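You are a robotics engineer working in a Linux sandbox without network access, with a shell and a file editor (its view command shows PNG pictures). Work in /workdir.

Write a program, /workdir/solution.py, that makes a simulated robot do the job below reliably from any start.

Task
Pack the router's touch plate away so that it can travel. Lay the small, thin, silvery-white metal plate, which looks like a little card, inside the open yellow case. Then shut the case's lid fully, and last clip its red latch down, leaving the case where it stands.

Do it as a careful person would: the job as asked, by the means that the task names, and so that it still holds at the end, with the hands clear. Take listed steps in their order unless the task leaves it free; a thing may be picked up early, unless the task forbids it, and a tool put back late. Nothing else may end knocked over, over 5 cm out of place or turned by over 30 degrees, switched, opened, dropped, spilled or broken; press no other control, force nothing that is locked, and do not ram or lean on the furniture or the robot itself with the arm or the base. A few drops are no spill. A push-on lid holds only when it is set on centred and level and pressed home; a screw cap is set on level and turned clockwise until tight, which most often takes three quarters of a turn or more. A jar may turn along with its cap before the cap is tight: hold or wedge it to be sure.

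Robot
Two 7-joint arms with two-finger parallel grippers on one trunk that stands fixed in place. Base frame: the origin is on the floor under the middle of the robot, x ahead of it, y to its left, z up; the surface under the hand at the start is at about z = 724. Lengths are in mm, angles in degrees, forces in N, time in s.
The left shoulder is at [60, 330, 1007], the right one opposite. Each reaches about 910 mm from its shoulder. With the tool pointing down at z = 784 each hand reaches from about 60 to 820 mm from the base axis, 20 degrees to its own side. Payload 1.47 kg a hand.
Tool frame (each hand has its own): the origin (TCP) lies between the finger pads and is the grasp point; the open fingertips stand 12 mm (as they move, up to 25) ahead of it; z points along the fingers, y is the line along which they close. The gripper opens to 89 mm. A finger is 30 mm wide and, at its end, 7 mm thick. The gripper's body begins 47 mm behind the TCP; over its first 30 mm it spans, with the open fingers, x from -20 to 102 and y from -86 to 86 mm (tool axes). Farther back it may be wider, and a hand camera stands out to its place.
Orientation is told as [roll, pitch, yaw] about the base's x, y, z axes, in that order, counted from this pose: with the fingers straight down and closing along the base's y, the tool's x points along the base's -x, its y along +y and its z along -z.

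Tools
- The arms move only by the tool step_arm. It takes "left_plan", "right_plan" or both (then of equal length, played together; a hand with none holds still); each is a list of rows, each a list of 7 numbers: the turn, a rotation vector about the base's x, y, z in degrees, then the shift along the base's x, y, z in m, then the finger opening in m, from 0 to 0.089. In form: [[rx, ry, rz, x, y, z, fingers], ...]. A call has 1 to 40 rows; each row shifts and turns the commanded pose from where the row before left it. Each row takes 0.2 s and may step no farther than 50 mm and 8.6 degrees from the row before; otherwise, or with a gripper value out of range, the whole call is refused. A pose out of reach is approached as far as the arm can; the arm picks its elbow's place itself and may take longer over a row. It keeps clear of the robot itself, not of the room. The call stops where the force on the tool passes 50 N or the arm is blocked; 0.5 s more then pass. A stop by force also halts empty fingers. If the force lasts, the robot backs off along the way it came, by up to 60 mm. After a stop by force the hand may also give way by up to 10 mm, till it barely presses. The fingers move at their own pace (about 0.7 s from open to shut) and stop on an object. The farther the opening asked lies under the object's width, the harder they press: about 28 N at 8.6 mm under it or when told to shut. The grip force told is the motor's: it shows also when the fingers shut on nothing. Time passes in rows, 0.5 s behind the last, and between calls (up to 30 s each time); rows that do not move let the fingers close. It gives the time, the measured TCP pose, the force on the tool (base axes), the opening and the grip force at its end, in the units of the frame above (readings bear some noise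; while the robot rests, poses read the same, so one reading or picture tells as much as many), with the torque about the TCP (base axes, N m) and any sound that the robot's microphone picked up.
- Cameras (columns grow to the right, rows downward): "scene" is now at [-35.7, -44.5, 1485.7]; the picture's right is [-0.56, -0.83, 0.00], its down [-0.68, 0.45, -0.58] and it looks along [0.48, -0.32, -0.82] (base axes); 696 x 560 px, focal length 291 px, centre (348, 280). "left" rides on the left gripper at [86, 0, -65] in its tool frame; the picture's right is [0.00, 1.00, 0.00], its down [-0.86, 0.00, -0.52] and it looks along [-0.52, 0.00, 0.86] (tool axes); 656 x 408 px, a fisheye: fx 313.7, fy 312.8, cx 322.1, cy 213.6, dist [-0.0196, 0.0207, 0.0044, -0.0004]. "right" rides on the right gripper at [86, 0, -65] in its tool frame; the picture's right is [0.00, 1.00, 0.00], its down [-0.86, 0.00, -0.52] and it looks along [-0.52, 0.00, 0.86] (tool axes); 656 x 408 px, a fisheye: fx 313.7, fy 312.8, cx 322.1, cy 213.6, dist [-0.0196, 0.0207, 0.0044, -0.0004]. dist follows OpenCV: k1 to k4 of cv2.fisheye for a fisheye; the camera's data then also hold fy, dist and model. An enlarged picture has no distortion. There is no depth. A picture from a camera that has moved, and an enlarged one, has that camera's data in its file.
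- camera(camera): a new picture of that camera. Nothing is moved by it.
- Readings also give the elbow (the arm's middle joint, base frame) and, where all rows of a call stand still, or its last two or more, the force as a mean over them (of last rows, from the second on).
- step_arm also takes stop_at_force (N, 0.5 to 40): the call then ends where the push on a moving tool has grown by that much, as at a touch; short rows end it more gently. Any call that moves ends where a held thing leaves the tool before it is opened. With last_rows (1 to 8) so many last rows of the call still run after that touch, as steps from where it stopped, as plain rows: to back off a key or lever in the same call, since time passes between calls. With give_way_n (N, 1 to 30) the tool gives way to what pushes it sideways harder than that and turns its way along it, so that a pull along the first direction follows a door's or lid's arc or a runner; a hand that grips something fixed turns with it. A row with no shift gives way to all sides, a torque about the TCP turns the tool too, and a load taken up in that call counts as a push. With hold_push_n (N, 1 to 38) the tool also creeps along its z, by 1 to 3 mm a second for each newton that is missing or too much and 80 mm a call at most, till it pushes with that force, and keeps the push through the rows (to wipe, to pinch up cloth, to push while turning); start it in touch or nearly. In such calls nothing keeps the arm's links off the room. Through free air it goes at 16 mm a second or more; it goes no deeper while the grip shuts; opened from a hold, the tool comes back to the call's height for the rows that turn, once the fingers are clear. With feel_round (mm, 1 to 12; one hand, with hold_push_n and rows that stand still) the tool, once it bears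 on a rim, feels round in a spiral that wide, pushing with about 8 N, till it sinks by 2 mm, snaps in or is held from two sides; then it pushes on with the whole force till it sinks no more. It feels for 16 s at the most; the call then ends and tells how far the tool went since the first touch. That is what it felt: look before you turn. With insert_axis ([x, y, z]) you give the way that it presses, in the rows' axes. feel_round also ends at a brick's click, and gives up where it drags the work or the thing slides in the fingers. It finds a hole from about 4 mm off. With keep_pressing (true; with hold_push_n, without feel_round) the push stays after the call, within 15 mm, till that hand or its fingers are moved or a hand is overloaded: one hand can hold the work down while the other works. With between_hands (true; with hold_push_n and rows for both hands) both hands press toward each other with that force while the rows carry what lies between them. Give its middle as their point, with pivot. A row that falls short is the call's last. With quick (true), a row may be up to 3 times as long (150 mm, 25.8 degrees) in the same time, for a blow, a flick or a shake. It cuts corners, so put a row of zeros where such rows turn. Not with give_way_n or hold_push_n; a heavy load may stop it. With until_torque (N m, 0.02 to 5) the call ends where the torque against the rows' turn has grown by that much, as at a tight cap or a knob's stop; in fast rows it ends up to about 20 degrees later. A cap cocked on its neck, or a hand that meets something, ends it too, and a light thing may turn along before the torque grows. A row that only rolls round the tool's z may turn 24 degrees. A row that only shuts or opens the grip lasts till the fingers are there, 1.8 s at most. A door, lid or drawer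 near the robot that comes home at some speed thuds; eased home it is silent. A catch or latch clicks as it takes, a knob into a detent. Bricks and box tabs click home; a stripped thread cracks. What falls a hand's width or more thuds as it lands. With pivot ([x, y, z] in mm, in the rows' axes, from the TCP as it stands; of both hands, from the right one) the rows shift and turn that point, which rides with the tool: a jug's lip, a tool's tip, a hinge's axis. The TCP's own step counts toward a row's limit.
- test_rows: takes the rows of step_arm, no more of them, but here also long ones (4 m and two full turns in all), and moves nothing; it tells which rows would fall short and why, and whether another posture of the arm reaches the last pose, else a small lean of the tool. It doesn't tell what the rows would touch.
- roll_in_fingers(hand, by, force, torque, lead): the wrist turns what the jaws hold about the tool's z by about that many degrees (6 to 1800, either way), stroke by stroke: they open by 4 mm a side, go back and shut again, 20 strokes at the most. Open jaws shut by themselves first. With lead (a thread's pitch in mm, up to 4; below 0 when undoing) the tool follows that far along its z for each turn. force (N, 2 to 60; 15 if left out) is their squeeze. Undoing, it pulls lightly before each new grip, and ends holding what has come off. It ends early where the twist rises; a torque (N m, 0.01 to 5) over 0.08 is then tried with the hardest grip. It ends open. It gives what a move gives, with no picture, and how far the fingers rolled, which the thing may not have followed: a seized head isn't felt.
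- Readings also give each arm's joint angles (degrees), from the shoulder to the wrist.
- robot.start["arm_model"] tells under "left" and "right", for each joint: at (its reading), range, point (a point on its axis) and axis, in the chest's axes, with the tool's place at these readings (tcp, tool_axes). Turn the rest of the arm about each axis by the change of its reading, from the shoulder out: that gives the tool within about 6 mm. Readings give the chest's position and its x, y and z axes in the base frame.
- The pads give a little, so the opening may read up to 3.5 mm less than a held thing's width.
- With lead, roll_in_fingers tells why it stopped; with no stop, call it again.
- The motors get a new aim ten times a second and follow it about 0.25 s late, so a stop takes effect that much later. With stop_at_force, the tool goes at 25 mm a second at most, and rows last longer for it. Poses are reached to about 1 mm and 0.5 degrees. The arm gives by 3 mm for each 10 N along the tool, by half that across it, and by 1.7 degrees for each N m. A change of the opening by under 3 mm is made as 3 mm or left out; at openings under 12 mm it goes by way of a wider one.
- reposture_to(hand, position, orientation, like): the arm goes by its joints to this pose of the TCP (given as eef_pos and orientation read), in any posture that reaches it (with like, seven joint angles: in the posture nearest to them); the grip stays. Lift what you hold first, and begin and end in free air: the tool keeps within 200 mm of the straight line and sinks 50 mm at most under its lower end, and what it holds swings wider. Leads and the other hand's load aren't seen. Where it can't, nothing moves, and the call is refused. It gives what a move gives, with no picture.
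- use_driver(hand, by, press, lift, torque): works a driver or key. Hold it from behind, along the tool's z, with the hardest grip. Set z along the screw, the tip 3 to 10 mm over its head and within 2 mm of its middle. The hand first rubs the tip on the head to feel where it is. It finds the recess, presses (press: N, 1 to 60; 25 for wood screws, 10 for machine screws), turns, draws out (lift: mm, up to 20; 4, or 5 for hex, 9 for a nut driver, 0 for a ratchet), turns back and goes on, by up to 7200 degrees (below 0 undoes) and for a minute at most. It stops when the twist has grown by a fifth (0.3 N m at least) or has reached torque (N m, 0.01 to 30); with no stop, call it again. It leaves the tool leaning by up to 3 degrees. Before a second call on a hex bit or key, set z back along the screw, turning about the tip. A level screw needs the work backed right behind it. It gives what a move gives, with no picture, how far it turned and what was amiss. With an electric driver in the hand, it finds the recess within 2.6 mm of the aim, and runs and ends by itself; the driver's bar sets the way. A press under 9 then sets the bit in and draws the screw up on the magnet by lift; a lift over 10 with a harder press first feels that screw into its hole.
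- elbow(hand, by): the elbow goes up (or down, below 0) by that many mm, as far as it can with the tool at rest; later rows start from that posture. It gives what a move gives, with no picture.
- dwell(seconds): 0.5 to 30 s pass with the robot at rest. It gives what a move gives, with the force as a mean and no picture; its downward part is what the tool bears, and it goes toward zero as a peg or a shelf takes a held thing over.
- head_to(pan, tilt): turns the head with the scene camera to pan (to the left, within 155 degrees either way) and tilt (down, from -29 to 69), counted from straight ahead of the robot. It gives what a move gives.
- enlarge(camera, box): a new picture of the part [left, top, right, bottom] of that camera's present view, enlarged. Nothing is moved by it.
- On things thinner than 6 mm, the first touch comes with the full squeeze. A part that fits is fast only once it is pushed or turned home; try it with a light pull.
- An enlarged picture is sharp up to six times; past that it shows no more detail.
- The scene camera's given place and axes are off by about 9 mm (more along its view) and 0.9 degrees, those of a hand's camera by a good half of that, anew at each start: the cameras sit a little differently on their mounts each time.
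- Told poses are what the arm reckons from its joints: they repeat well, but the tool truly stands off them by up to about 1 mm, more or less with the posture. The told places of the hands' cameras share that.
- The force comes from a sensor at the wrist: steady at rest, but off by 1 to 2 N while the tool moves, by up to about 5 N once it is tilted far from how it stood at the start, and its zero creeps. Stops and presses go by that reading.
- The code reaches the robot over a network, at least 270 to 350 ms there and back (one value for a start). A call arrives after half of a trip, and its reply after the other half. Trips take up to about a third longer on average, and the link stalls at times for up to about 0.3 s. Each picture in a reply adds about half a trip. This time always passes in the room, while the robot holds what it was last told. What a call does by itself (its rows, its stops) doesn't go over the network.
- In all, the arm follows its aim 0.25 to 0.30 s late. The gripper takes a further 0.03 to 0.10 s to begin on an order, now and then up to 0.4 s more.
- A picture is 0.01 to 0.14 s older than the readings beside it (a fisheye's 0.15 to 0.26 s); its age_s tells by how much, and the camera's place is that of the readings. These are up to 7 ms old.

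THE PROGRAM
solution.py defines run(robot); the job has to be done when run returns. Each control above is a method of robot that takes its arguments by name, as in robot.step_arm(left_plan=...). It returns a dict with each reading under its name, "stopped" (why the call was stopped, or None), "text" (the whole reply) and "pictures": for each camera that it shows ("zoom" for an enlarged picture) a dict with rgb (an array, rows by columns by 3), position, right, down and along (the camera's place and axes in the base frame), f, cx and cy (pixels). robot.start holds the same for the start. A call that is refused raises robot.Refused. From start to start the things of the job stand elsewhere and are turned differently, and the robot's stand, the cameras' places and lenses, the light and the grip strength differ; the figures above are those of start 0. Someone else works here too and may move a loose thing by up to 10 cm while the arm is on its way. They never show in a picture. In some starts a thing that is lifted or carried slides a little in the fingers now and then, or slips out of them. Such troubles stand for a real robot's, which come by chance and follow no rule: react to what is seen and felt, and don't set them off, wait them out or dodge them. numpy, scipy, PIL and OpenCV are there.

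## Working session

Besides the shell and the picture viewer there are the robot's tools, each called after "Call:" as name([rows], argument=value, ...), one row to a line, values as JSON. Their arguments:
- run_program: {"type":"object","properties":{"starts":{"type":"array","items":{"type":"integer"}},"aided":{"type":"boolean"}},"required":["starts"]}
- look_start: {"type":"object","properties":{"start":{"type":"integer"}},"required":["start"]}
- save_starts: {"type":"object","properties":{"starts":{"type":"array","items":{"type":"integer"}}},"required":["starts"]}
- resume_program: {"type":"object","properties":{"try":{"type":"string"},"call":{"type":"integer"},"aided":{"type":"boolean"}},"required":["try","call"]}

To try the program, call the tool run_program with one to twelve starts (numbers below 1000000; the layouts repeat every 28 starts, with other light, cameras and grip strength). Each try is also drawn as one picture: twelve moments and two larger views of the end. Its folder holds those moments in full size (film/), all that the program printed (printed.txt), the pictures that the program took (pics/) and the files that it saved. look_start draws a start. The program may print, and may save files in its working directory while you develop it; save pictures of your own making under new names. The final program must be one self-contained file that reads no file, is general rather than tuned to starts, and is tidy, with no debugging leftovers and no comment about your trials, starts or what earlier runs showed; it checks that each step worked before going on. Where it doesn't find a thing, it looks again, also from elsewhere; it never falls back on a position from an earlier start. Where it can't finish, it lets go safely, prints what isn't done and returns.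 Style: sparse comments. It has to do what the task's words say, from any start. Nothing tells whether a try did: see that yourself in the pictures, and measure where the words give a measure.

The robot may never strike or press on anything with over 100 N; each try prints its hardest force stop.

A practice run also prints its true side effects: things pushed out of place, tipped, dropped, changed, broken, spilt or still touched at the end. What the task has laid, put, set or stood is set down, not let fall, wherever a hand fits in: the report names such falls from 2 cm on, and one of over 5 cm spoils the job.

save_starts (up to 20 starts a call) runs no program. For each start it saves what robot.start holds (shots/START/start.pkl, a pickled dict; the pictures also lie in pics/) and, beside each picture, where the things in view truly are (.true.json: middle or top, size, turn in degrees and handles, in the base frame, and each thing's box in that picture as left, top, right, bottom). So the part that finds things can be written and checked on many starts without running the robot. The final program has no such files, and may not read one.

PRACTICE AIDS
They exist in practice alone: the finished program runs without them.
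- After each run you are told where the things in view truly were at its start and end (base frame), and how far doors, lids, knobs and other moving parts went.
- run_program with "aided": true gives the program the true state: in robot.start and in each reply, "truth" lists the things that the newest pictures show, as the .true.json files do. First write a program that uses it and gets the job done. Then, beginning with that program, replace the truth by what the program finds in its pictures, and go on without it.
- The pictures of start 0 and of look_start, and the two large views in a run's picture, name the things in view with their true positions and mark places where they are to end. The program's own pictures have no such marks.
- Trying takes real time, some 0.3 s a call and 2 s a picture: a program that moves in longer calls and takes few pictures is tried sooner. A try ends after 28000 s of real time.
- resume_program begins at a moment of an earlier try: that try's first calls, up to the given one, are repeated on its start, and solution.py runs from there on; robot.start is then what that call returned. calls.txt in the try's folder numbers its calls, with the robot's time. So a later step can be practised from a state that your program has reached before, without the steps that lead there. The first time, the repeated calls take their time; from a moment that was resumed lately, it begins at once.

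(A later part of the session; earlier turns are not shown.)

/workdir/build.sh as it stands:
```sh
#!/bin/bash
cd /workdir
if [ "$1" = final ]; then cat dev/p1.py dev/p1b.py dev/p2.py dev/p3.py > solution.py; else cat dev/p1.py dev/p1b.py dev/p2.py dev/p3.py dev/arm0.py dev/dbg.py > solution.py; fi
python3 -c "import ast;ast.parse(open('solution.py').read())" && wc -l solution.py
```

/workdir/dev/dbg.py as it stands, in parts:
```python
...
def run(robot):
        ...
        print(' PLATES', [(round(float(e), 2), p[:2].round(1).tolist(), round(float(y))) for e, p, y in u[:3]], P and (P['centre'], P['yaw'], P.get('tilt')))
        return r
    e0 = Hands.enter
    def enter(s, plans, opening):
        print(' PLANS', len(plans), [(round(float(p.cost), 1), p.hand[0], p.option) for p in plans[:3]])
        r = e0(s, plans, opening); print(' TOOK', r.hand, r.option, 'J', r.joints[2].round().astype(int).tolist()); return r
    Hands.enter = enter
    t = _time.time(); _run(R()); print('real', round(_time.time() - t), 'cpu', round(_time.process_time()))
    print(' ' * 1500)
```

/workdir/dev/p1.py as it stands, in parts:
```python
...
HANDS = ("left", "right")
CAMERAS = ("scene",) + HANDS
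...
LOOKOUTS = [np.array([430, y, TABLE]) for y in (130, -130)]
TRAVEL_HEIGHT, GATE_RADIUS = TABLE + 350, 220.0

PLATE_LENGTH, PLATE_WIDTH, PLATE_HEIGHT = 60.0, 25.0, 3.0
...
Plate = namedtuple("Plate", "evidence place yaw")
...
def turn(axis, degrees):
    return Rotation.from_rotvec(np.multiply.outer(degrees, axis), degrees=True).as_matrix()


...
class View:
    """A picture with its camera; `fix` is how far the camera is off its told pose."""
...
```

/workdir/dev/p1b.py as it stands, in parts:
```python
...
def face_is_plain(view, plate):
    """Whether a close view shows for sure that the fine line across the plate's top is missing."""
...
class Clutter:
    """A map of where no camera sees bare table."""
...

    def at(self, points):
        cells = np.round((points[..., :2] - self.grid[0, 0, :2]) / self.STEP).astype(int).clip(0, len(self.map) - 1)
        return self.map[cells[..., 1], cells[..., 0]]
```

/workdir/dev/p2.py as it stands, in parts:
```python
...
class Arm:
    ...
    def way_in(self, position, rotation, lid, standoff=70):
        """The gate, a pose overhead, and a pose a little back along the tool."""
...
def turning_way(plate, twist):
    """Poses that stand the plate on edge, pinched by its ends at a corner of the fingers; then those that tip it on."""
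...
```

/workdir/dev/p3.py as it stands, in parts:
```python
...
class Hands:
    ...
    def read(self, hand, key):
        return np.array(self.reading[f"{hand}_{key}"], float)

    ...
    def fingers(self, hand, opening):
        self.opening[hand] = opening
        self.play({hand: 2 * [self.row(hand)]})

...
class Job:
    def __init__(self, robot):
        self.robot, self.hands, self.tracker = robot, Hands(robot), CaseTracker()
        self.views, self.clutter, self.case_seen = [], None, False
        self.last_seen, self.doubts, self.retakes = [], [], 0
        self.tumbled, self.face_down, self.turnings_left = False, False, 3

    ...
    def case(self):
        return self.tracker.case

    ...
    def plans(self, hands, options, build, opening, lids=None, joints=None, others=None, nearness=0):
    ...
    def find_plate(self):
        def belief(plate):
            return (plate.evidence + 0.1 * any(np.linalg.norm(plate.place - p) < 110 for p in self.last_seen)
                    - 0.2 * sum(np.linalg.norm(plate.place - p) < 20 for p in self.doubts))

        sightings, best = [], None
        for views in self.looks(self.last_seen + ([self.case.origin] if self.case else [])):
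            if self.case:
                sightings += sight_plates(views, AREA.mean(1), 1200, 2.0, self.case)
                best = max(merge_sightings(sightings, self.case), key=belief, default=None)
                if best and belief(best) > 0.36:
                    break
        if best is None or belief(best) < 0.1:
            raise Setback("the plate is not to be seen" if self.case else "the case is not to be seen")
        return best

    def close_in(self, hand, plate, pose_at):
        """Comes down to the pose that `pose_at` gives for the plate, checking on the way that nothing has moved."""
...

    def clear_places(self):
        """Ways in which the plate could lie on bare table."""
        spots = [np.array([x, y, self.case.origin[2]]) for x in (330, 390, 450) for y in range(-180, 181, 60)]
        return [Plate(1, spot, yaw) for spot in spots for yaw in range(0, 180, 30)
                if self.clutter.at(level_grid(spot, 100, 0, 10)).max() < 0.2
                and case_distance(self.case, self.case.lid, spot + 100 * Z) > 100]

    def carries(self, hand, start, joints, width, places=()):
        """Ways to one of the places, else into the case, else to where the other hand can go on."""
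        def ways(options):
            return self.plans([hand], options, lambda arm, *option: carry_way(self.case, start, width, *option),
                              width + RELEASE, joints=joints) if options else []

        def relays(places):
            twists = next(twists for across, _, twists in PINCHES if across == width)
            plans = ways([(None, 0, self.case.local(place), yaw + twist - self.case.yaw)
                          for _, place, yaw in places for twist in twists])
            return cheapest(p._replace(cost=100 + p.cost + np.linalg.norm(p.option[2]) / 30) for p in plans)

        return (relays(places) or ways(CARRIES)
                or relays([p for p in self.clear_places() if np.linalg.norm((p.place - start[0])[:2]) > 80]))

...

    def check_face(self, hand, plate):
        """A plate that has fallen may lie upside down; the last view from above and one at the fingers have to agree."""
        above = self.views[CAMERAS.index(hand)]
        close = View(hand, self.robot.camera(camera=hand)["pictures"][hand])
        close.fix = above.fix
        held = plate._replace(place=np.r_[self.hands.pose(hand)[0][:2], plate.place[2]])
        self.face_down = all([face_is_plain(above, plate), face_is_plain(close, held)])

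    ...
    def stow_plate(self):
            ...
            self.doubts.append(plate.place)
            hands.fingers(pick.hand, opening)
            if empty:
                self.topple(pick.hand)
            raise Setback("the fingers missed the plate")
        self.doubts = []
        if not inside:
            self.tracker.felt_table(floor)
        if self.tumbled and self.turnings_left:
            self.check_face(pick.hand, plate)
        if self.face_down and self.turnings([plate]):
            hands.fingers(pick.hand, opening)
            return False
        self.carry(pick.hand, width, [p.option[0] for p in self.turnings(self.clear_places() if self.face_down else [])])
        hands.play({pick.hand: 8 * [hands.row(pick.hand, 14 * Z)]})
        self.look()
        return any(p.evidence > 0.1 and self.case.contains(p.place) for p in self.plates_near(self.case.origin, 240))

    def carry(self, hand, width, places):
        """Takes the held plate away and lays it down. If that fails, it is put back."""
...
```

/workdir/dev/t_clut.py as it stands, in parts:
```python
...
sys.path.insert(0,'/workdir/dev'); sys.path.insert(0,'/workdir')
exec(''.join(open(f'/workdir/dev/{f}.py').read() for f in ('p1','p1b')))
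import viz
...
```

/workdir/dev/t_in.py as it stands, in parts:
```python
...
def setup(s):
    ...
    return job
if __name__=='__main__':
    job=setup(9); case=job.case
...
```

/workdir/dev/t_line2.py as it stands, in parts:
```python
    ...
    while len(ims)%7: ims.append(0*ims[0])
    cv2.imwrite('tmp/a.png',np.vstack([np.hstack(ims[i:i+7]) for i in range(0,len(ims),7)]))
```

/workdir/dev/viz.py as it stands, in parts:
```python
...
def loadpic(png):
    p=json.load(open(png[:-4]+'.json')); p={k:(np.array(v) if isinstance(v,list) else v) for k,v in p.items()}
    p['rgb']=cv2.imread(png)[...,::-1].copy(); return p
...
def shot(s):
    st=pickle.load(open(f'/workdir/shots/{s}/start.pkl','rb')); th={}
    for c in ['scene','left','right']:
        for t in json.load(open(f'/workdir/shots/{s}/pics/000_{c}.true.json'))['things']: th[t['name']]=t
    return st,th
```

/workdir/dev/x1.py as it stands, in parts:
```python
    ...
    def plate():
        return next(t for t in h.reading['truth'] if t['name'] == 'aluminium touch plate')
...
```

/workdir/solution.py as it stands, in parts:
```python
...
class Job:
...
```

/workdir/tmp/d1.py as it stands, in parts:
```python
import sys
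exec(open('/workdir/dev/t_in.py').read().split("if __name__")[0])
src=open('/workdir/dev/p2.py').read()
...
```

```bash
cd /workdir; cat > dev/t_flip.py <<'E'
import sys,glob
exec(open('/workdir/dev/t_in.py').read().split("if __name__")[0])
def realsetup(s):
    job=setup(s); d=sorted(d for d in glob.glob('runs/02[0-5]_*') if int(d.split('start')[1])%28==s and glob.glob(d+'/pics/005_scene.png'))[-1]
    job.clutter=Clutter([View(c,viz.loadpic(f'{d}/pics/00{5+i}_{c}.png')) for i,c in enumerate(CAMERAS)]); return job
def go(s):
    job=realsetup(s); t=time.time()
    def build(arm, plate, twist):
        swing, sweep = turning_way(plate, twist)
        return arm.way_in(*swing[0], 105, 110) + swing + sweep
    pl=job.clear_places(); p=job.plans(HANDS,[(q,t) for q in pl for t in (90,270)],build,76) if pl else []
    al=[Plate(1,np.array([x,y,724.]),yaw) for x in (300,340,380,420,460) for y in range(-240,241,60) for yaw in range(0,180,30)]
    p2=job.plans(HANDS,[(q,t) for q in al for t in (90,270)],build,76)
    im=cv2.cvtColor((255-200*job.clutter.map[30:130,45:115]).astype(np.uint8),cv2.COLOR_GRAY2BGR); im=cv2.resize(im,None,fx=2,fy=2,interpolation=0)
    px=lambda q:tuple(((q[:2]-job.clutter.grid[30,45,:2])/5).astype(int).tolist())
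    for q in pl: cv2.circle(im,px(q.place),3,(255,0,0),1)
    for q in p2:
        if q.cost<60: cv2.circle(im,px(q.option[0].place),1,(0,0,255),2)
    cv2.circle(im,px(job.case.origin),12,(0,200,255),2)
    im=np.ascontiguousarray(im.transpose(1,0,2)[::-1,::-1]); cv2.putText(im,str(s),(2,12),0,0.45,(0,255,0),1)
    return f'{s}: {len(pl)} '+' '.join(f'{q.cost:.0f}' for q in p[:12:4])+' | '+' '.join(f'{q.cost:.0f}' for q in p2[:12:4]),im
if __name__=='__main__':
    r=Pool(7).map(go,range(28)); print('; '.join(a for a,_ in r)); ims=[b for _,b in r]+2*[0*r[0][1]]
    cv2.imwrite('tmp/a.png',np.vstack([np.hstack(ims[i:i+6]) for i in range(0,30,6)]))
E
python3 dev/t_flip.py
```

```text
multiprocessing.pool.RemoteTraceback: 
"""
Traceback (most recent call last):
  File "/workdir/dev/t_flip.py", line 7, in go
    job=realsetup(s); t=time.time()
  File "/workdir/dev/t_flip.py", line 4, in realsetup
    job=setup(s); d=sorted(d for d in glob.glob('runs/02[0-5]_*') if int(d.split('start')[1])%28==s and glob.glob(d+'/pics/005_scene.png'))[-1]
                    ~~~~~~~~~~~~~~~~~~~~~~~~~~~~~~~~~~~~~~~~~~~~~~~~~~~~~~~~~~~~~~~~~~~~~~~~~~~~~~~~~~~~~~~~~~~~~~~~~~~~~~~~~~~~~~~~~~~~~~~^^^^
IndexError: list index out of range
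"""

The above exception was the direct cause of the following exception:

Traceback (most recent call last):
  File "/workdir/dev/t_flip.py", line 23, in <module>
    r=Pool(7).map(go,range(28)); print('; '.join(a for a,_ in r)); ims=[b for _,b in r]+2*[0*r[0][1]]
IndexError: list index out of range
```

View /workdir/tmp/a.png

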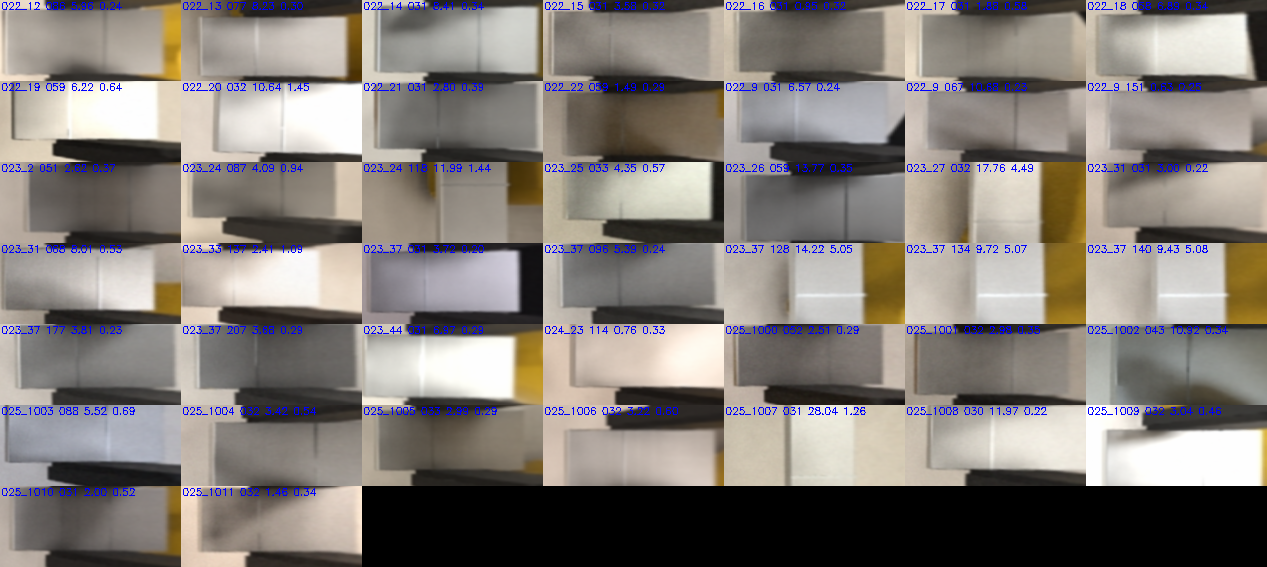

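```bash
cd /workdir; python3 - <<'E'
s=open('dev/t_flip.py').read()
a=s.index("    job=setup(s); d="); b=s.index("def go(s)")
s=s[:a]+'''    job=setup(s); ds=sorted(d for d in glob.glob('runs/0*_*') if int(d.split('start')[1])%28==s and '019'<=d[5:8]<='025' and d[5:8]!='024')
    if ds: job.clutter=Clutter([View(c,viz.loadpic(sorted(glob.glob(f'{ds[-1]}/pics/*_{c}.png'))[1])) for c in CAMERAS])
    return job
'''+s[b:]
open('dev/t_flip.py','w').write(s)
E
python3 dev/t_flip.py
```

```text
0: 18 52 55 63 | 53 55 60; 1: 6 65 | 62 81 101; 2: 6  | 103 163 228; 3: 66 49 50 52 | 49 50 50; 4: 6 67 | 68 85 115; 5: 90 50 50 51 | 49 50 51; 6: 12 56 179 | 54 64 123; 7: 48 49 52 56 | 49 51 53; 8: 24 53 55 60 | 53 54 59; 9: 60 50 51 52 | 50 51 52; 10: 36 52 54 58 | 53 54 56; 11: 12 53 56 | 52 55 58; 12: 18 56 66 189 | 55 61 65; 13: 42 53 53 54 | 52 52 53; 14: 42 54 80 86 | 52 56 58; 15: 6 56 169 | 58 64 81; 16: 54 51 53 54 | 51 53 53; 17: 6 59 | 52 68 75; 18: 6 101 | 68 92 103; 19: 6 84 | 60 64 67; 20: 42 53 54 58 | 52 54 55; 21: 6 212 | 78 119 131; 22: 24 49 55 65 | 49 53 54; 23: 30 51 74 104 | 50 54 57; 24: 54 50 53 53 | 50 52 54; 25: 18 53 57 150 | 54 59 67; 26: 42 53 57 67 | 52 52 54; 27: 18 55 64 72 | 54 59 66
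```

View /workdir/tmp/a.png

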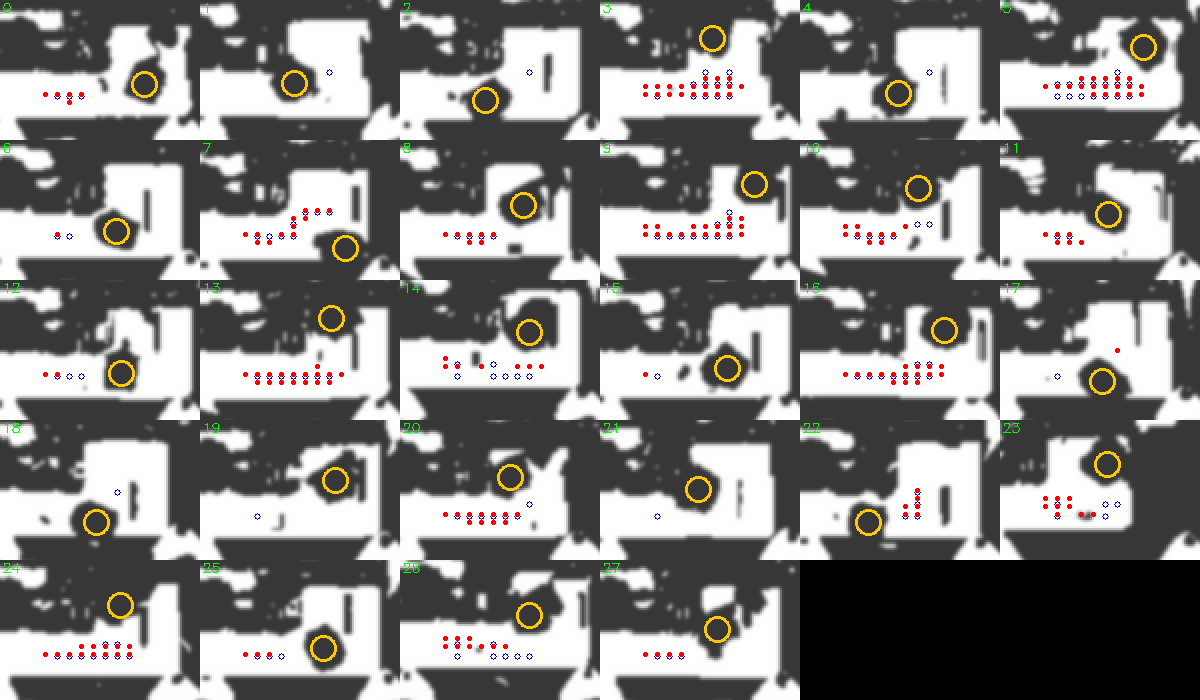

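```bash
cd /workdir; python3 - <<'E'
def sub(f, pairs):
    p=f'dev/{f}.py'; s=open(p).read()
    for a,b in pairs:
        assert s.count(a)==1,(f,a,s.count(a)); s=s.replace(a,b)
    open(p,'w').write(s)
sub('p1b',[('''    def at(self, points):
''','''    def leave_out(self, plate):
        local = (self.grid - plate.place) @ turn(Z, plate.yaw)
        self.map[(abs(local[..., :2]) < [PLATE_LENGTH / 2 + 30, PLATE_WIDTH / 2 + 30]).all(-1)] = 0

    def at(self, points):
''')])
sub('p3',[('''    def clear_places(self):
        """Ways in which the plate could lie on bare table."""
        spots = [np.array([x, y, self.case.origin[2]]) for x in (330, 390, 450) for y in range(-180, 181, 60)]
''','''    def clear_places(self, spots):
        """Ways in which the plate could lie on bare table."""
        spots = [np.array([*spot, self.case.origin[2]]) for spot in spots]
'''),
('for p in self.clear_places() if np','for p in self.clear_places(HANDOVER_SPOTS) if np'),
('''        self.carry(pick.hand, width, [p.option[0] for p in self.turnings(self.clear_places() if self.face_down else [])])
''','''        self.turnings_left -= self.face_down
        turnings = self.turnings(self.clear_places(TURNING_SPOTS) if self.face_down else [])
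        self.carry(pick.hand, width, [plan.option[0] for plan in turnings])
'''),
('''        if self.tumbled and self.turnings_left:
            self.check_face(pick.hand, plate)
        if self.face_down and self.turnings([plate]):
            hands.fingers(pick.hand, opening)
            return False
''','''        self.face_down = self.tumbled and self.turnings_left > 0 and self.shows_underside(pick.hand, plate)
        if self.face_down and self.turnings([plate]):
            hands.fingers(pick.hand, opening)
            return False
'''),
('def check_face(self, hand, plate):','def shows_underside(self, hand, plate):'),
('"""A plate that has fallen may lie upside down; the last view from above and one at the fingers have to agree."""','"""The last view from above and one of the plate in the fingers have to agree on it."""'),
('self.face_down = all([face_is_plain(above, plate), face_is_plain(close, held)])','return all([face_is_plain(above, plate), face_is_plain(close, held)])'),
('self.turnings_left = False, False, 3','self.turnings_left = False, False, 6'),
('''        return best

''','''        self.clutter.leave_out(best)
        return best

''')])
sub('p1',[('TRAVEL_HEIGHT, GATE','''HANDOVER_SPOTS = list(itertools.product((330, 390, 450), range(-180, 181, 60)))
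TURNING_SPOTS = list(itertools.product((330, 365, 400, 450, 510), range(-180, 421, 60)))
TRAVEL_HEIGHT, GATE''')])
s=open('dev/t_flip.py').read()
s=s.replace("pl=job.clear_places();","T=viz.shot(s)[1]['aluminium touch plate']; job.clutter.leave_out(Plate(1,np.array(T['centre']),T['yaw'])); pl=job.clear_places(TURNING_SPOTS);").replace("p2=job.plans(HANDS,[(q,t) for q in al for t in (90,270)],build,76)","p2=p[:1]").replace("for q in p[:12:4])+' | '+' '.join(f'{q.cost:.0f}' for q in p2[:12:4])","for q in p[:6:2])+(f' {p[0].hand[0]}{p[0].option[0].place[:2]}' if p else '')")
open('dev/t_flip.py','w').write(s)
E
python3 dev/t_flip.py
```

```text
0: 108 52 53 53 r[330.  60.]; 1: 72 53 56 57 l[365. 420.]; 2: 54 55 56 58 l[365. 420.]; 3: 192 49 49 49 r[365.   0.]; 4: 72 55 56 58 l[365. 420.]; 5: 204 50 50 50 r[400. -60.]; 6: 72 53 55 56 l[365. 420.]; 7: 138 48 49 51 r[ 510. -120.]; 8: 90 52 53 54 l[330.   0.]; 9: 168 50 51 51 r[ 365. -120.]; 10: 156 51 51 52 r[365. -60.]; 11: 78 53 54 54 l[365. 420.]; 12: 84 55 56 57 l[365. 420.]; 13: 144 51 52 53 r[ 365. -120.]; 14: 180 50 50 50 l[400. 120.]; 15: 72 53 55 56 l[365. 420.]; 16: 150 51 51 51 r[ 365. -120.]; 17: 72 54 58 58 l[365. 420.]; 18: 84 53 55 56 l[365. 420.]; 19: 96 53 54 56 l[330.  60.]; 20: 120 53 53 54 l[330.  60.]; 21: 54 54 58 64 l[365. 420.]; 22: 78 49 51 52 r[ 450. -120.]; 23: 174 50 50 50 l[365.  60.]; 24: 138 50 51 52 r[365.   0.]; 25: 84 53 55 55 l[330. 120.]; 26: 180 50 50 50 l[400.  60.]; 27: 84 55 55 55 l[365. 420.]
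```

```bash
cd /workdir; cat > dev/x_force.py <<'E'

_cf = Job.shows_underside; _ji = Job.__init__
def _init(s, r):
    _ji(s, r); s.tumbled = True; s.forced = 0; s.turnings_left = 9
def _check(s, hand, plate):
    r = _cf(s, hand, plate); print('face_down', r)
    return r or not s.forced
_to = Job.turn_over
def _turn(s, *a):
    _to(s, *a); s.forced = 1
Job.__init__ = _init; Job.shows_underside = _check; Job.turn_over = _turn
Job.shut_lid = Job.clip_latch = lambda s: True
E
sed -i "s/print(' ' \* 1500)/print('.' + ' ' * 1500 + '.')/" dev/dbg.py; ./build.sh; cat dev/x_force.py >> solution.py; python3 -c "import solution"
```

```text
1207 solution.py
```

Call:
run_program(starts=[0,1,23,27,7,18], aided=true)

```text
start 0: the program ran to its end; ended at 629 s after 225 calls; force stops 0; side effects: none; picture: runs/029_start0/film.png
truly, at the start (base frame, mm): aluminium touch plate middle [392.0, -34.0, 725.0], turned 38.0 degrees; yellow case top [394.0, -252.0, 728.0], turned 157.0 degrees; tool case lid middle [512.0, -302.0, 853.0], turned to 105.0 degrees (shut 0.0, open 105.0); red case latch middle [519.0, -304.0, 956.0], turned to 80.0 degrees (shut 0.0, open 80.0); blast gate middle [447.0, -760.0, 1152.0], slid to 0.0 (shut 0.0, open 68.0); control box plug middle [600.0, 0.0, 774.0], turned 180.0 degrees; orange-ringed surfacing router bit middle [495.0, 110.0, 755.0], turned 180.0 degrees; yellow tool case middle [391.0, -251.0, 755.0], turned 157.0 degrees; green-ringed dovetail router bit middle [495.0, 140.0, 757.0], turned 180.0 degrees; stick battery middle [565.0, 115.0, 770.0], turned -90.0 degrees
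truly, at the end (base frame, mm): aluminium touch plate middle [389.0, -234.0, 729.0], turned 68.0 degrees; yellow case top [394.0, -252.0, 728.0], turned 157.0 degrees; tool case lid middle [512.0, -302.0, 853.0], turned to 105.0 degrees (shut 0.0, open 105.0); red case latch middle [519.0, -304.0, 956.0], turned to 80.0 degrees (shut 0.0, open 80.0); Y minus button middle [520.0, 515.0, 782.0], slid to -0.0 (shut 0.0, open 3.0); Z minus button middle [520.0, 450.0, 782.0], slid to -0.0 (shut 0.0, open 3.0); Probe button middle [520.0, 408.0, 782.0], slid to -0.0 (shut 0.0, open 3.0); Reset button middle [520.0, 372.0, 782.0], slid to -0.0 (shut 0.0, open 3.0); yellow tool case middle [391.0, -251.0, 755.0], turned 157.0 degrees; X plus button middle [548.0, 486.0, 782.0], slid to -0.0 (shut 0.0, open 3.0); extractor switch middle [288.0, -645.0, 665.0], slid to -0.0 (shut 0.0, open 30.0); X minus button middle [548.0, 544.0, 782.0], slid to -0.0 (shut 0.0, open 3.0); Park button middle [548.0, 408.0, 782.0], slid to -0.0 (shut 0.0, open 3.0)
truly, parts that move: tool case lid turns from 0 (shut) to 105 (open) degrees: 105 at the start, 105 to 105 on the way, 105 at the end; red case latch turns from 0 (shut) to 80 (open) degrees: 80 at the start, 80 to 80 on the way, 80 at the end; blast gate slides from 0 (shut) to 68 (open) mm: 0 at the start, 0 to 0 on the way, 0 at the end; Y minus button slides from 0 (shut) to 3 (open) mm: -0 at the start, -0 to -0 on the way, -0 at the end; Z minus button slides from 0 (shut) to 3 (open) mm: -0 at the start, -0 to -0 on the way, -0 at the end; Probe button slides from 0 (shut) to 3 (open) mm: -0 at the start, -0 to -0 on the way, -0 at the end; Reset button slides from 0 (shut) to 3 (open) mm: -0 at the start, -0 to -0 on the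 way, -0 at the end; X plus button slides from 0 (shut) to 3 (open) mm: -0 at the start, -0 to -0 on the way, -0 at the end
8.0] 157.0 tilt 0 lid 105.0 latch 80.0 plate [389.0, -234.0, 729.0] 68.0 0
   t=610 step r p=[388.1, -237.5, 753.2] F=[0.1, -0.3, 0.0] w=36.0 J=[26, 4, -10, 155, 2, 20, -54]   
   t=613 step r p=[387.3, -237.6, 865.6] F=[0.3, -0.3, -0.4] w=36.0 J=[24, -16, -9, 152, -4, 44, -49]   
 LOOK True [ 391.8 -252.3  157.7  104.1  724.1] sd [0.3 0.4 0.1 0.4] err [-2.2 -0.3  0.7 -0.9] 3.6s
 PLATES [(0.8, [386.2, -235.7], 68), (0.16, [300.3, -340.8], 92), (0.06, [285.3, -213.3], 92)] ([389.0, -234.0, 729.0], 68.0, 0)
   t=621 step r p=[387.0, -237.6, 935.0] F=[0.2, -0.1, -0.2] w=36.0 J=[24, -24, -8, 145, -4, 58, -49]   
   t=624 step r p=[271.9, -270.1, 1073.9] F=[0.9, -0.3, -0.1] w=36.0 J=[23, -52, -4, 139, -3, 92, -47]   
   t=627 repo r p=[215.4, -486.1, 1074.3] F=[0.3, 0.0, -0.2] w=36.0 J=[-46, -51, 0, 139, 0, 92, 75]   
   t=629 step r p=[215.6, -485.4, 1074.2] F=[0.2, -0.2, -0.4] w=88.9 J=[-45, -51, 0, 139, 0, 92, 75]   
Done: plate in the case, lid shut, latch clipped.
real 1390 cpu 233
.                                                                                                                                                                                                                                                                                                                                                                                                                                                                                                                                                                                                                                                                                                                                                                                                                                                                                                                                                                                                                                                                                                                                                                                                                                                                                                                              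                                                                                                                                                                                                                              .

start 1: the program ran to its end; ended at 103 s after 38 calls; force stops 0; side effects: none; picture: runs/029_start1/film.png
truly, at the start (base frame, mm): aluminium touch plate middle [322.0, -146.0, 725.0], turned -107.0 degrees; yellow case top [399.0, -3.0, 728.0], turned -58.0 degrees; tool case lid middle [330.0, 105.0, 853.0], turned to 105.0 degrees (shut 0.0, open 105.0); red case latch middle [326.0, 111.0, 956.0], turned to 80.0 degrees (shut 0.0, open 80.0); yellow tool case middle [401.0, -6.0, 755.0], turned -58.0 degrees; orange-ringed surfacing router bit middle [495.0, 210.0, 755.0], turned 180.0 degrees; green-ringed dovetail router bit middle [495.0, 240.0, 757.0], turned 180.0 degrees; blue-ringed ball router bit middle [495.0, 270.0, 760.0], turned 180.0 degrees; yellow-ringed vee router bit middle [495.0, 300.0, 759.0], turned 180.0 degrees; stick battery middle [565.0, 215.0, 770.0], turned -90.0 degrees; red-ringed straight router bit middle [495.0, 330.0, 761.0], turned 180.0 degrees; beech bit block middle [495.0, 270.0, 739.0], turned 180.0 degrees; control box plug middle [600.0, 100.0, 774.0], turned 180.0 degrees
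truly, at the end (base frame, mm): aluminium touch plate middle [408.0, -22.0, 729.0], turned -58.0 degrees; yellow case top [399.0, -3.0, 728.0], turned -58.0 degrees; tool case lid middle [330.0, 105.0, 853.0], turned to 105.0 degrees (shut 0.0, open 105.0); red case latch middle [326.0, 111.0, 956.0], turned to 80.0 degrees (shut 0.0, open 80.0); blast gate middle [447.0, -660.0, 1152.0], slid to 0.0 (shut 0.0, open 68.0); extractor switch middle [288.0, -545.0, 665.0], slid to -0.0 (shut 0.0, open 30.0); Reset button middle [520.0, 472.0, 782.0], slid to -0.0 (shut 0.0, open 3.0); Probe button middle [520.0, 508.0, 782.0], slid to -0.0 (shut 0.0, open 3.0); Z minus button middle [520.0, 550.0, 782.0], slid to -0.0 (shut 0.0, open 3.0); program dial middle [536.0, 424.0, 788.0], turned to 0.0 degrees (shut 0.0, open 180.0); Y minus button middle [520.0, 615.0, 782.0], slid to -0.0 (shut 0.0, open 3.0); Hold button middle [548.0, 472.0, 782.0], slid to -0.0 (shut 0.0, open 3.0); Park button middle [548.0, 508.0, 782.0], slid to -0.0 (shut 0.0, open 3.0); red-ringed straight router bit middle [495.0, 330.0, 761.0], turned 180.0 degrees
truly, parts that move: tool case lid turns from 0 (shut) to 105 (open) degrees: 105 at the start, 105 to 105 on the way, 105 at the end; red case latch turns from 0 (shut) to 80 (open) degrees: 80 at the start, 80 to 80 on the way, 80 at the end; Reset button slides from 0 (shut) to 3 (open) mm: -0 at the start, -0 to -0 on the way, -0 at the end; Probe button slides from 0 (shut) to 3 (open) mm: -0 at the start, -0 to -0 on the way, -0 at the end; Z minus button slides from 0 (shut) to 3 (open) mm: -0 at the start, -0 to -0 on the way, -0 at the end; program dial turns from 0 (shut) to 180 (open) degrees: 0 at the start, 0 to 0 on the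 way, 0 at the end; Y minus button slides from 0 (shut) to 3 (open) mm: -0 at the start, -0 to -0 on the way, -0 at the end; Hold button slides from 0 (shut) to 3 (open) mm: -0 at the start, -0 to -0 on the way, -0 at the end
0] -58.0 0
   t=84 step r p=[409.1, -23.2, 754.1] F=[0.1, 0.2, 0.2] w=36.0 J=[33, 21, 8, 130, -6, 30, 104]   | case [399.0, -3.0, 728.0] -58.0 tilt 0 lid 105.0 latch 80.0 plate [408.0, -22.0, 729.0] -58.0 0
   t=86 step r p=[409.1, -23.5, 865.8] F=[0.2, -0.1, 0.0] w=36.0 J=[32, 7, 10, 127, -2, 46, 100]   
 LOOK True [398.3  -3.6 302.5 105.  724.6] sd [0.4 0.4 0.2 0.4] err [-0.7 -0.6  0.5  0. ] 3.4s
 PLATES [(1.03, [406.0, -20.3], 124), (0.08, [489.8, 65.4], 172), (0.06, [320.3, 99.9], 0)] ([408.0, -22.0, 729.0], -58.0, 0)
   t=94 step r p=[408.9, -23.6, 936.3] F=[0.1, -0.1, 0.0] w=36.0 J=[32, 1, 10, 121, 0, 58, 99]   
   t=98 step r p=[225.6, -184.8, 1073.4] F=[0.0, 0.2, 0.1] w=36.0 J=[32, -52, 5, 139, 4, 92, 93]   
   t=101 repo r p=[215.0, -485.5, 1073.9] F=[-0.1, 0.0, 0.1] w=36.0 J=[-45, -51, 0, 139, 0, 92, 75]   
   t=102 step r p=[215.3, -485.3, 1074.2] F=[0.0, 0.0, 0.1] w=88.3 J=[-45, -51, 0, 139, 0, 92, 75]   
Done: plate in the case, lid shut, latch clipped.
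real 240 cpu 38
.                                                                                                                                                                                                                                                                                                                                                                                                                                                                                                                                                                                                                                                                                                                                                                                                                                                                                                                                                                                                                                                                                                                                                                                                                                                                                                                                                                                                                                                                                                                                                            .

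start 23: the program ran to its end; ended at 517 s after 182 calls; force stops 0; side effects: none; picture: runs/029_start23/film.png
truly, at the start (base frame, mm): aluminium touch plate middle [342.0, 47.0, 725.0], turned -88.0 degrees; yellow case top [592.0, -70.0, 728.0], turned -75.0 degrees; tool case lid middle [558.0, 54.0, 853.0], turned to 105.0 degrees (shut 0.0, open 105.0); red case latch middle [557.0, 60.0, 956.0], turned to 80.0 degrees (shut 0.0, open 80.0); blast gate middle [497.0, -460.0, 1152.0], slid to 0.0 (shut 0.0, open 68.0); control box plug middle [650.0, 300.0, 774.0], turned 180.0 degrees; orange-ringed surfacing router bit middle [545.0, 410.0, 755.0], turned 180.0 degrees
truly, at the end (base frame, mm): aluminium touch plate middle [582.0, -85.0, 729.0], turned -165.0 degrees; yellow case top [593.0, -71.0, 728.0], turned -75.0 degrees; tool case lid middle [559.0, 53.0, 853.0], turned to 105.0 degrees (shut 0.0, open 105.0); red case latch middle [557.0, 60.0, 956.0], turned to 80.0 degrees (shut 0.0, open 80.0); blast gate middle [497.0, -460.0, 1152.0], slid to 0.0 (shut 0.0, open 68.0); yellow-ringed vee router bit middle [545.0, 500.0, 759.0], turned 180.0 degrees; extractor switch middle [338.0, -345.0, 665.0], slid to -0.0 (shut 0.0, open 30.0)
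truly, parts that move: tool case lid turns from 0 (shut) to 105 (open) degrees: 105 at the start, 105 to 105 on the way, 105 at the end; red case latch turns from 0 (shut) to 80 (open) degrees: 80 at the start, 80 to 80 on the way, 80 at the end; blast gate slides from 0 (shut) to 68 (open) mm: 0 at the start, 0 to 0 on the way, 0 at the end; extractor switch slides from 0 (shut) to 30 (open) mm: -0 at the start, -0 to -0 on the way, -0 at the end; pliers handle turns from -14 (shut) to 8 (open) degrees: 0 at the start, 0 to 0 on the way, 0 at the end
 step l p=[583.7, -84.2, 753.3] F=[-0.3, -0.1, 0.5] w=36.0 J=[29, 55, 15, 71, -15, 56, -119]   | case [593.0, -71.0, 728.0] -75.0 tilt 0 lid 105.0 latch 80.0 plate [582.0, -85.0, 729.0] -165.0 0
   t=497 step l p=[584.0, -83.6, 864.4] F=[0.0, -0.1, 0.1] w=36.0 J=[28, 47, 17, 67, -13, 68, -120]   
 LOOK True [592.6 -71.4 285.4 104.5 724.1] sd [0.2 0.2 0.1 0.3] err [-0.4 -0.4  0.4 -0.5] 5.8s
 PLATES [(0.49, [586.6, -84.9], 16), (0.08, [699.1, 3.6], 88), (0.07, [615.1, -177.9], 0)] ([582.0, -85.0, 729.0], -165.0, 0)
   t=505 step l p=[583.7, -83.7, 934.6] F=[-0.3, 0.2, -0.3] w=36.0 J=[29, 45, 18, 58, -13, 78, -121]   
   t=510 step l p=[233.4, 194.0, 1074.7] F=[-0.3, 0.0, 0.4] w=36.0 J=[22, -52, 9, 139, 7, 93, -137]   
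   t=515 repo l p=[215.6, 485.5, 1074.0] F=[-0.1, 0.5, 0.2] w=36.0 J=[-45, -51, 0, 139, 0, 92, 75]   
   t=517 step l p=[215.8, 485.5, 1074.1] F=[0.0, 0.5, 0.0] w=88.3 J=[-45, -51, 0, 139, 0, 92, 75]   
Done: plate in the case, lid shut, latch clipped.
real 1169 cpu 191
.                                                                                                                                                                                                                                                                                                                                                                                                                                                                                                                                                                                                                                                                                                                                                                                                                                                                                                                                                                                                                                                                                                                                                                                                                                                                                                                                                                                                                                                                                                                                                            .

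start 27: the program ran to its end; ended at 582 s after 220 calls; force stops 0; side effects: none; picture: runs/029_start27/film.png
truly, at the start (base frame, mm): aluminium touch plate middle [348.0, -108.0, 725.0], turned -96.0 degrees; yellow case top [467.0, -118.0, 728.0], turned 111.0 degrees; tool case lid middle [513.0, -238.0, 853.0], turned to 105.0 degrees (shut 0.0, open 105.0); red case latch middle [515.0, -245.0, 956.0], turned to 80.0 degrees (shut 0.0, open 80.0); orange-ringed surfacing router bit middle [495.0, 160.0, 755.0], turned 180.0 degrees; green-ringed dovetail router bit middle [495.0, 190.0, 757.0], turned 180.0 degrees; control box plug middle [600.0, 50.0, 774.0], turned 180.0 degrees; stick battery middle [565.0, 165.0, 770.0], turned -90.0 degrees; blue-ringed ball router bit middle [495.0, 220.0, 760.0], turned 180.0 degrees; yellow tool case middle [466.0, -115.0, 755.0], turned 111.0 degrees; yellow-ringed vee router bit middle [495.0, 250.0, 759.0], turned 180.0 degrees; blast gate middle [447.0, -710.0, 1152.0], slid to 0.0 (shut 0.0, open 68.0); beech bit block middle [495.0, 220.0, 739.0], turned 180.0 degrees; red-ringed straight router bit middle [495.0, 280.0, 761.0], turned 180.0 degrees; router plug middle [686.0, 50.0, 774.0], turned 180.0 degrees; control box cord middle [576.0, 206.0, 740.0]
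truly, at the end (base frame, mm): aluminium touch plate middle [456.0, -113.0, 729.0], turned 21.0 degrees; yellow case top [467.0, -118.0, 728.0], turned 111.0 degrees; tool case lid middle [513.0, -238.0, 853.0], turned to 105.0 degrees (shut 0.0, open 105.0); red case latch middle [515.0, -245.0, 956.0], turned to 80.0 degrees (shut 0.0, open 80.0); blast gate middle [447.0, -710.0, 1152.0], slid to 0.0 (shut 0.0, open 68.0); Z minus button middle [520.0, 500.0, 782.0], slid to -0.0 (shut 0.0, open 3.0); Probe button middle [520.0, 458.0, 782.0], slid to -0.0 (shut 0.0, open 3.0); Reset button middle [520.0, 422.0, 782.0], slid to -0.0 (shut 0.0, open 3.0); Y minus button middle [520.0, 565.0, 782.0], slid to -0.0 (shut 0.0, open 3.0); extractor switch middle [288.0, -595.0, 665.0], slid to -0.0 (shut 0.0, open 30.0); Park button middle [548.0, 458.0, 782.0], slid to -0.0 (shut 0.0, open 3.0); program dial middle [536.0, 374.0, 788.0], turned to 0.0 degrees (shut 0.0, open 180.0); X plus button middle [548.0, 536.0, 782.0], slid to -0.0 (shut 0.0, open 3.0); Hold button middle [548.0, 422.0, 782.0], slid to -0.0 (shut 0.0, open 3.0)
truly, parts that move: tool case lid turns from 0 (shut) to 105 (open) degrees: 105 at the start, 105 to 105 on the way, 105 at the end; red case latch turns from 0 (shut) to 80 (open) degrees: 80 at the start, 80 to 80 on the way, 80 at the end; blast gate slides from 0 (shut) to 68 (open) mm: 0 at the start, 0 to 0 on the way, 0 at the end; Z minus button slides from 0 (shut) to 3 (open) mm: -0 at the start, -0 to -0 on the way, -0 at the end; Probe button slides from 0 (shut) to 3 (open) mm: -0 at the start, -0 to -0 on the way, -0 at the end; Reset button slides from 0 (shut) to 3 (open) mm: -0 at the start, -0 to -0 on the way, -0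 at the end; Y minus button slides from 0 (shut) to 3 (open) mm: -0 at the start, -0 to -0 on the way, -0 at the end; Park button slides from 0 (shut) to 3 (open) mm: -0 at the start, -0 to -0 on the way, -0 at the end
.5, -114.9, 753.7] F=[-0.5, 0.1, 0.1] w=35.9 J=[35, 41, 16, 97, -16, 45, -100]   | case [467.0, -118.0, 728.0] 111.0 tilt 0 lid 105.0 latch 80.0 plate [456.0, -113.0, 729.0] 21.0 0
   t=563 step l p=[453.0, -115.0, 865.7] F=[-0.6, 0.1, 0.0] w=35.9 J=[32, 31, 20, 94, -12, 58, -103]   
 LOOK True [ 468.9 -118.7  110.8  104.5  724.5] sd [0.3 0.3 0.1 0.2] err [ 1.9 -0.7 -0.2 -0.5] 3.7s
 PLATES [(0.75, [458.7, -112.6], 20), (0.05, [434.4, -9.2], 176), (0.04, [397.3, -11.6], 176)] ([456.0, -113.0, 729.0], 21.0, 0)
   t=571 step l p=[452.2, -114.5, 935.6] F=[-0.5, 0.0, -0.1] w=35.9 J=[32, 27, 21, 88, -10, 67, -104]   
   t=575 step l p=[206.3, 165.4, 1073.9] F=[-0.6, -0.2, 0.1] w=35.9 J=[30, -53, 10, 139, 8, 93, -122]   
   t=580 repo l p=[215.2, 485.5, 1073.9] F=[-0.5, 0.1, -0.1] w=35.9 J=[-45, -51, 0, 139, 0, 92, 74]   
   t=582 step l p=[215.3, 485.3, 1073.9] F=[-0.7, 0.1, 0.0] w=88.3 J=[-45, -51, 0, 139, 0, 92, 75]   
Done: plate in the case, lid shut, latch clipped.
real 1315 cpu 229
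.                                                                                                                                                                                                                                                                                                                                                                                                                                                                                                                                                                                                                                                                                                                                                                                                                                                                                                                                                                                                                                                                                                                                                                                                                                                                                                                                                                                                                                                                                                                                                            .

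start 7: the program ran to its end; ended at 439 s after 166 calls; force stops 0; side effects: none; picture: runs/029_start7/film.png
truly, at the start (base frame, mm): aluminium touch plate middle [347.0, 283.0, 725.0], turned -96.0 degrees; yellow case top [272.0, -260.0, 728.0], turned -94.0 degrees; tool case lid middle [280.0, -132.0, 853.0], turned to 105.0 degrees (shut 0.0, open 105.0); red case latch middle [280.0, -125.0, 956.0], turned to 80.0 degrees (shut 0.0, open 80.0); blast gate middle [447.0, -660.0, 1152.0], slid to 0.0 (shut 0.0, open 68.0)
truly, at the end (base frame, mm): aluminium touch plate middle [271.0, -284.0, 729.0], turned 87.0 degrees; yellow case top [272.0, -260.0, 728.0], turned -94.0 degrees; tool case lid middle [280.0, -132.0, 853.0], turned to 105.0 degrees (shut 0.0, open 105.0); red case latch middle [280.0, -125.0, 956.0], turned to 80.0 degrees (shut 0.0, open 80.0); blast gate middle [447.0, -660.0, 1152.0], slid to 0.0 (shut 0.0, open 68.0); yellow tool case middle [272.0, -263.0, 755.0], turned -94.0 degrees; extractor switch middle [288.0, -545.0, 665.0], slid to -0.0 (shut 0.0, open 30.0); Reset button middle [520.0, 472.0, 782.0], slid to -0.0 (shut 0.0, open 3.0); Probe button middle [520.0, 508.0, 782.0], slid to -0.0 (shut 0.0, open 3.0); Z minus button middle [520.0, 550.0, 782.0], slid to -0.0 (shut 0.0, open 3.0); program dial middle [536.0, 424.0, 788.0], turned to 0.0 degrees (shut 0.0, open 180.0); Y minus button middle [520.0, 615.0, 782.0], slid to -0.0 (shut 0.0, open 3.0); Hold button middle [548.0, 472.0, 782.0], slid to -0.0 (shut 0.0, open 3.0); Park button middle [548.0, 508.0, 782.0], slid to -0.0 (shut 0.0, open 3.0)
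truly, parts that move: tool case lid turns from 0 (shut) to 105 (open) degrees: 105 at the start, 105 to 105 on the way, 105 at the end; red case latch turns from 0 (shut) to 80 (open) degrees: 80 at the start, 80 to 80 on the way, 80 at the end; blast gate slides from 0 (shut) to 68 (open) mm: 0 at the start, 0 to 0 on the way, 0 at the end; Reset button slides from 0 (shut) to 3 (open) mm: -0 at the start, -0 to -0 on the way, -0 at the end; Probe button slides from 0 (shut) to 3 (open) mm: -0 at the start, -0 to -0 on the way, -0 at the end; Z minus button slides from 0 (shut) to 3 (open) mm: -0 at the start, -0 to -0 on the way, -0 at the end; program dial turns from 0 (shut) to 180 (open) degrees: 0 at the start, 0 to 0 on the way, 0 at the end; Y minus button slides from 0 (shut) to 3 (open) mm: -0 at the start, -0 to -0 on the way, -0 at the end
3, -282.7, 752.8] F=[0.1, -0.3, 0.0] w=35.9 J=[58, 52, 19, 79, -18, 52, -12]   | case [272.0, -260.0, 728.0] -94.0 tilt 0 lid 105.0 latch 80.0 plate [271.0, -284.0, 729.0] 87.0 0
   t=422 step l p=[270.2, -282.6, 864.9] F=[0.1, 0.0, -0.3] w=35.9 J=[56, 42, 21, 76, -15, 65, -14]   
 LOOK True [ 270.8 -259.   266.4  105.   723.7] sd [0.4 0.3 0.1 0.3] err [-1.2  1.   0.4  0. ] 3.0s
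 PLATES [(0.89, [271.0, -281.4], 88), (0.14, [377.3, -286.0], 92), (0.13, [369.0, -221.4], 87)] ([271.0, -284.0, 729.0], 87.0, 0)
   t=429 step l p=[270.5, -282.7, 934.9] F=[-0.1, -0.2, -0.4] w=35.9 J=[57, 40, 22, 69, -14, 74, -15]   
   t=434 step l p=[131.6, 121.7, 1073.3] F=[0.2, -0.5, -0.3] w=35.9 J=[50, -53, 12, 139, 9, 93, -36]   
   t=437 repo l p=[215.6, 485.7, 1074.1] F=[-0.4, -0.1, -0.5] w=35.9 J=[-45, -51, 0, 139, 0, 92, 75]   
   t=439 step l p=[215.9, 485.3, 1074.1] F=[-0.5, -0.3, -0.4] w=88.8 J=[-45, -51, 0, 139, 0, 92, 75]   
Done: plate in the case, lid shut, latch clipped.
real 1044 cpu 154
.                                                                                                                                                                                                                                                                                                                                                                                                                                                                                                                                                                                                                                                                                                                                                                                                                                                                                                                                                                                                                                                                                                                                                                                                                                                                                                                                                                                                                                                                                                                                                            .

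start 18: the program ran to its end; ended at 1059 s after 404 calls; force stops 0; side effects: touch plate was dropped, not set down; aluminium touch plate was let fall 5 cm into its place; picture: runs/029_start18/film.png
truly, at the start (base frame, mm): aluminium touch plate middle [325.0, 227.0, 725.0], turned -136.0 degrees; yellow case top [304.0, -13.0, 728.0], turned 74.0 degrees; tool case lid middle [269.0, -136.0, 853.0], turned to 105.0 degrees (shut 0.0, open 105.0); red case latch middle [267.0, -143.0, 956.0], turned to 80.0 degrees (shut 0.0, open 80.0); orange-ringed surfacing router bit middle [495.0, 210.0, 755.0], turned 180.0 degrees; pencil middle [403.0, -216.0, 728.0], turned 180.0 degrees; green-ringed dovetail router bit middle [495.0, 240.0, 757.0], turned 180.0 degrees; yellow tool case middle [305.0, -10.0, 755.0], turned 74.0 degrees; stick battery middle [565.0, 215.0, 770.0], turned -90.0 degrees; control box plug middle [600.0, 100.0, 774.0], turned 180.0 degrees; blue-ringed ball router bit middle [495.0, 270.0, 760.0], turned 180.0 degrees; yellow-ringed vee router bit middle [495.0, 300.0, 759.0], turned 180.0 degrees
truly, at the end (base frame, mm): aluminium touch plate middle [323.0, -7.0, 729.0], turned 164.0 degrees; yellow case top [306.0, -11.0, 728.0], turned 74.0 degrees; tool case lid middle [270.0, -134.0, 853.0], turned to 105.0 degrees (shut 0.0, open 105.0); red case latch middle [268.0, -141.0, 956.0], turned to 80.0 degrees (shut 0.0, open 80.0); blast gate middle [447.0, -660.0, 1152.0], slid to 0.0 (shut 0.0, open 68.0); extractor switch middle [288.0, -545.0, 665.0], slid to -0.0 (shut 0.0, open 30.0); Reset button middle [520.0, 472.0, 782.0], slid to -0.0 (shut 0.0, open 3.0); Probe button middle [520.0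, 508.0, 782.0], slid to -0.0 (shut 0.0, open 3.0); Z minus button middle [520.0, 550.0, 782.0], slid to -0.0 (shut 0.0, open 3.0); program dial middle [536.0, 424.0, 788.0], turned to 0.0 degrees (shut 0.0, open 180.0); Y minus button middle [520.0, 615.0, 782.0], slid to -0.0 (shut 0.0, open 3.0); Hold button middle [548.0, 472.0, 782.0], slid to -0.0 (shut 0.0, open 3.0); Park button middle [548.0, 508.0, 782.0], slid to -0.0 (shut 0.0, open 3.0); red-ringed straight router bit middle [495.0, 330.0, 761.0], turned 180.0 degrees
truly, parts that move: tool case lid turns from 0 (shut) to 105 (open) degrees: 105 at the start, 105 to 105 on the way, 105 at the end; red case latch turns from 0 (shut) to 80 (open) degrees: 80 at the start, 80 to 80 on the way, 80 at the end; Reset button slides from 0 (shut) to 3 (open) mm: -0 at the start, -0 to -0 on the way, -0 at the end; Probe button slides from 0 (shut) to 3 (open) mm: -0 at the start, -0 to -0 on the way, -0 at the end; Z minus button slides from 0 (shut) to 3 (open) mm: -0 at the start, -0 to -0 on the way, -0 at the end; program dial turns from 0 (shut) to 180 (open) degrees: 0 at the start, 0 to 0 on the way, 0 at the end; Y minus button slides from 0 (shut) to 3 (open) mm: -0 at the start, -0 to -0 on the way, -0 at the end; Hold button slides from 0 (shut) to 3 (open) mm: -0 at the start, -0 to -0 on the way, -0 at the end
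0 0
   t=1042 step l p=[320.7, -6.5, 753.1] F=[0.7, -0.3, 0.1] w=36.0 J=[39, 16, 12, 138, -8, 26, 41]   | case [306.0, -11.0, 728.0] 74.0 tilt 0 lid 105.0 latch 80.0 plate [323.0, -7.0, 729.0] 164.0 0
   t=1045 step l p=[320.7, -5.9, 865.5] F=[0.7, -0.3, -0.1] w=36.0 J=[37, 0, 15, 135, 0, 45, 36]   
 LOOK True [306.1 -11.8  73.7 104.7 724. ] sd [0.2 0.2 0.1 0.2] err [ 0.1 -0.8 -0.3 -0.3] 2.3s
 PLATES [(0.79, [320.1, -7.5], 164), (0.12, [220.6, 69.2], 72), (0.05, [340.6, 97.7], 4)] ([323.0, -7.0, 729.0], 164.0, 0)
   t=1051 step l p=[320.7, -5.6, 935.3] F=[0.7, -0.4, 0.1] w=36.0 J=[37, -6, 15, 129, 2, 57, 34]   
   t=1055 step l p=[195.7, 156.2, 1074.4] F=[0.8, -0.5, 0.0] w=36.0 J=[39, -52, 7, 139, 6, 92, 28]   
   t=1057 repo l p=[215.5, 485.4, 1073.9] F=[0.8, -0.4, -0.1] w=36.0 J=[-45, -51, 0, 139, 0, 92, 75]   
   t=1059 step l p=[215.6, 485.3, 1073.8] F=[0.7, -0.4, -0.1] w=88.8 J=[-45, -51, 0, 139, 0, 92, 75]   
Done: plate in the case, lid shut, latch clipped.
real 2273 cpu 451
.                                                                                                                                                                                                                                                                                                                                                                                                                                                                                                                                                                                                                                                                                                                                                                                                                                                                                                                                                                                                                                                                                                                                                                                                                                                                                                                                                                                                                                                          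                                                                                                  .
```

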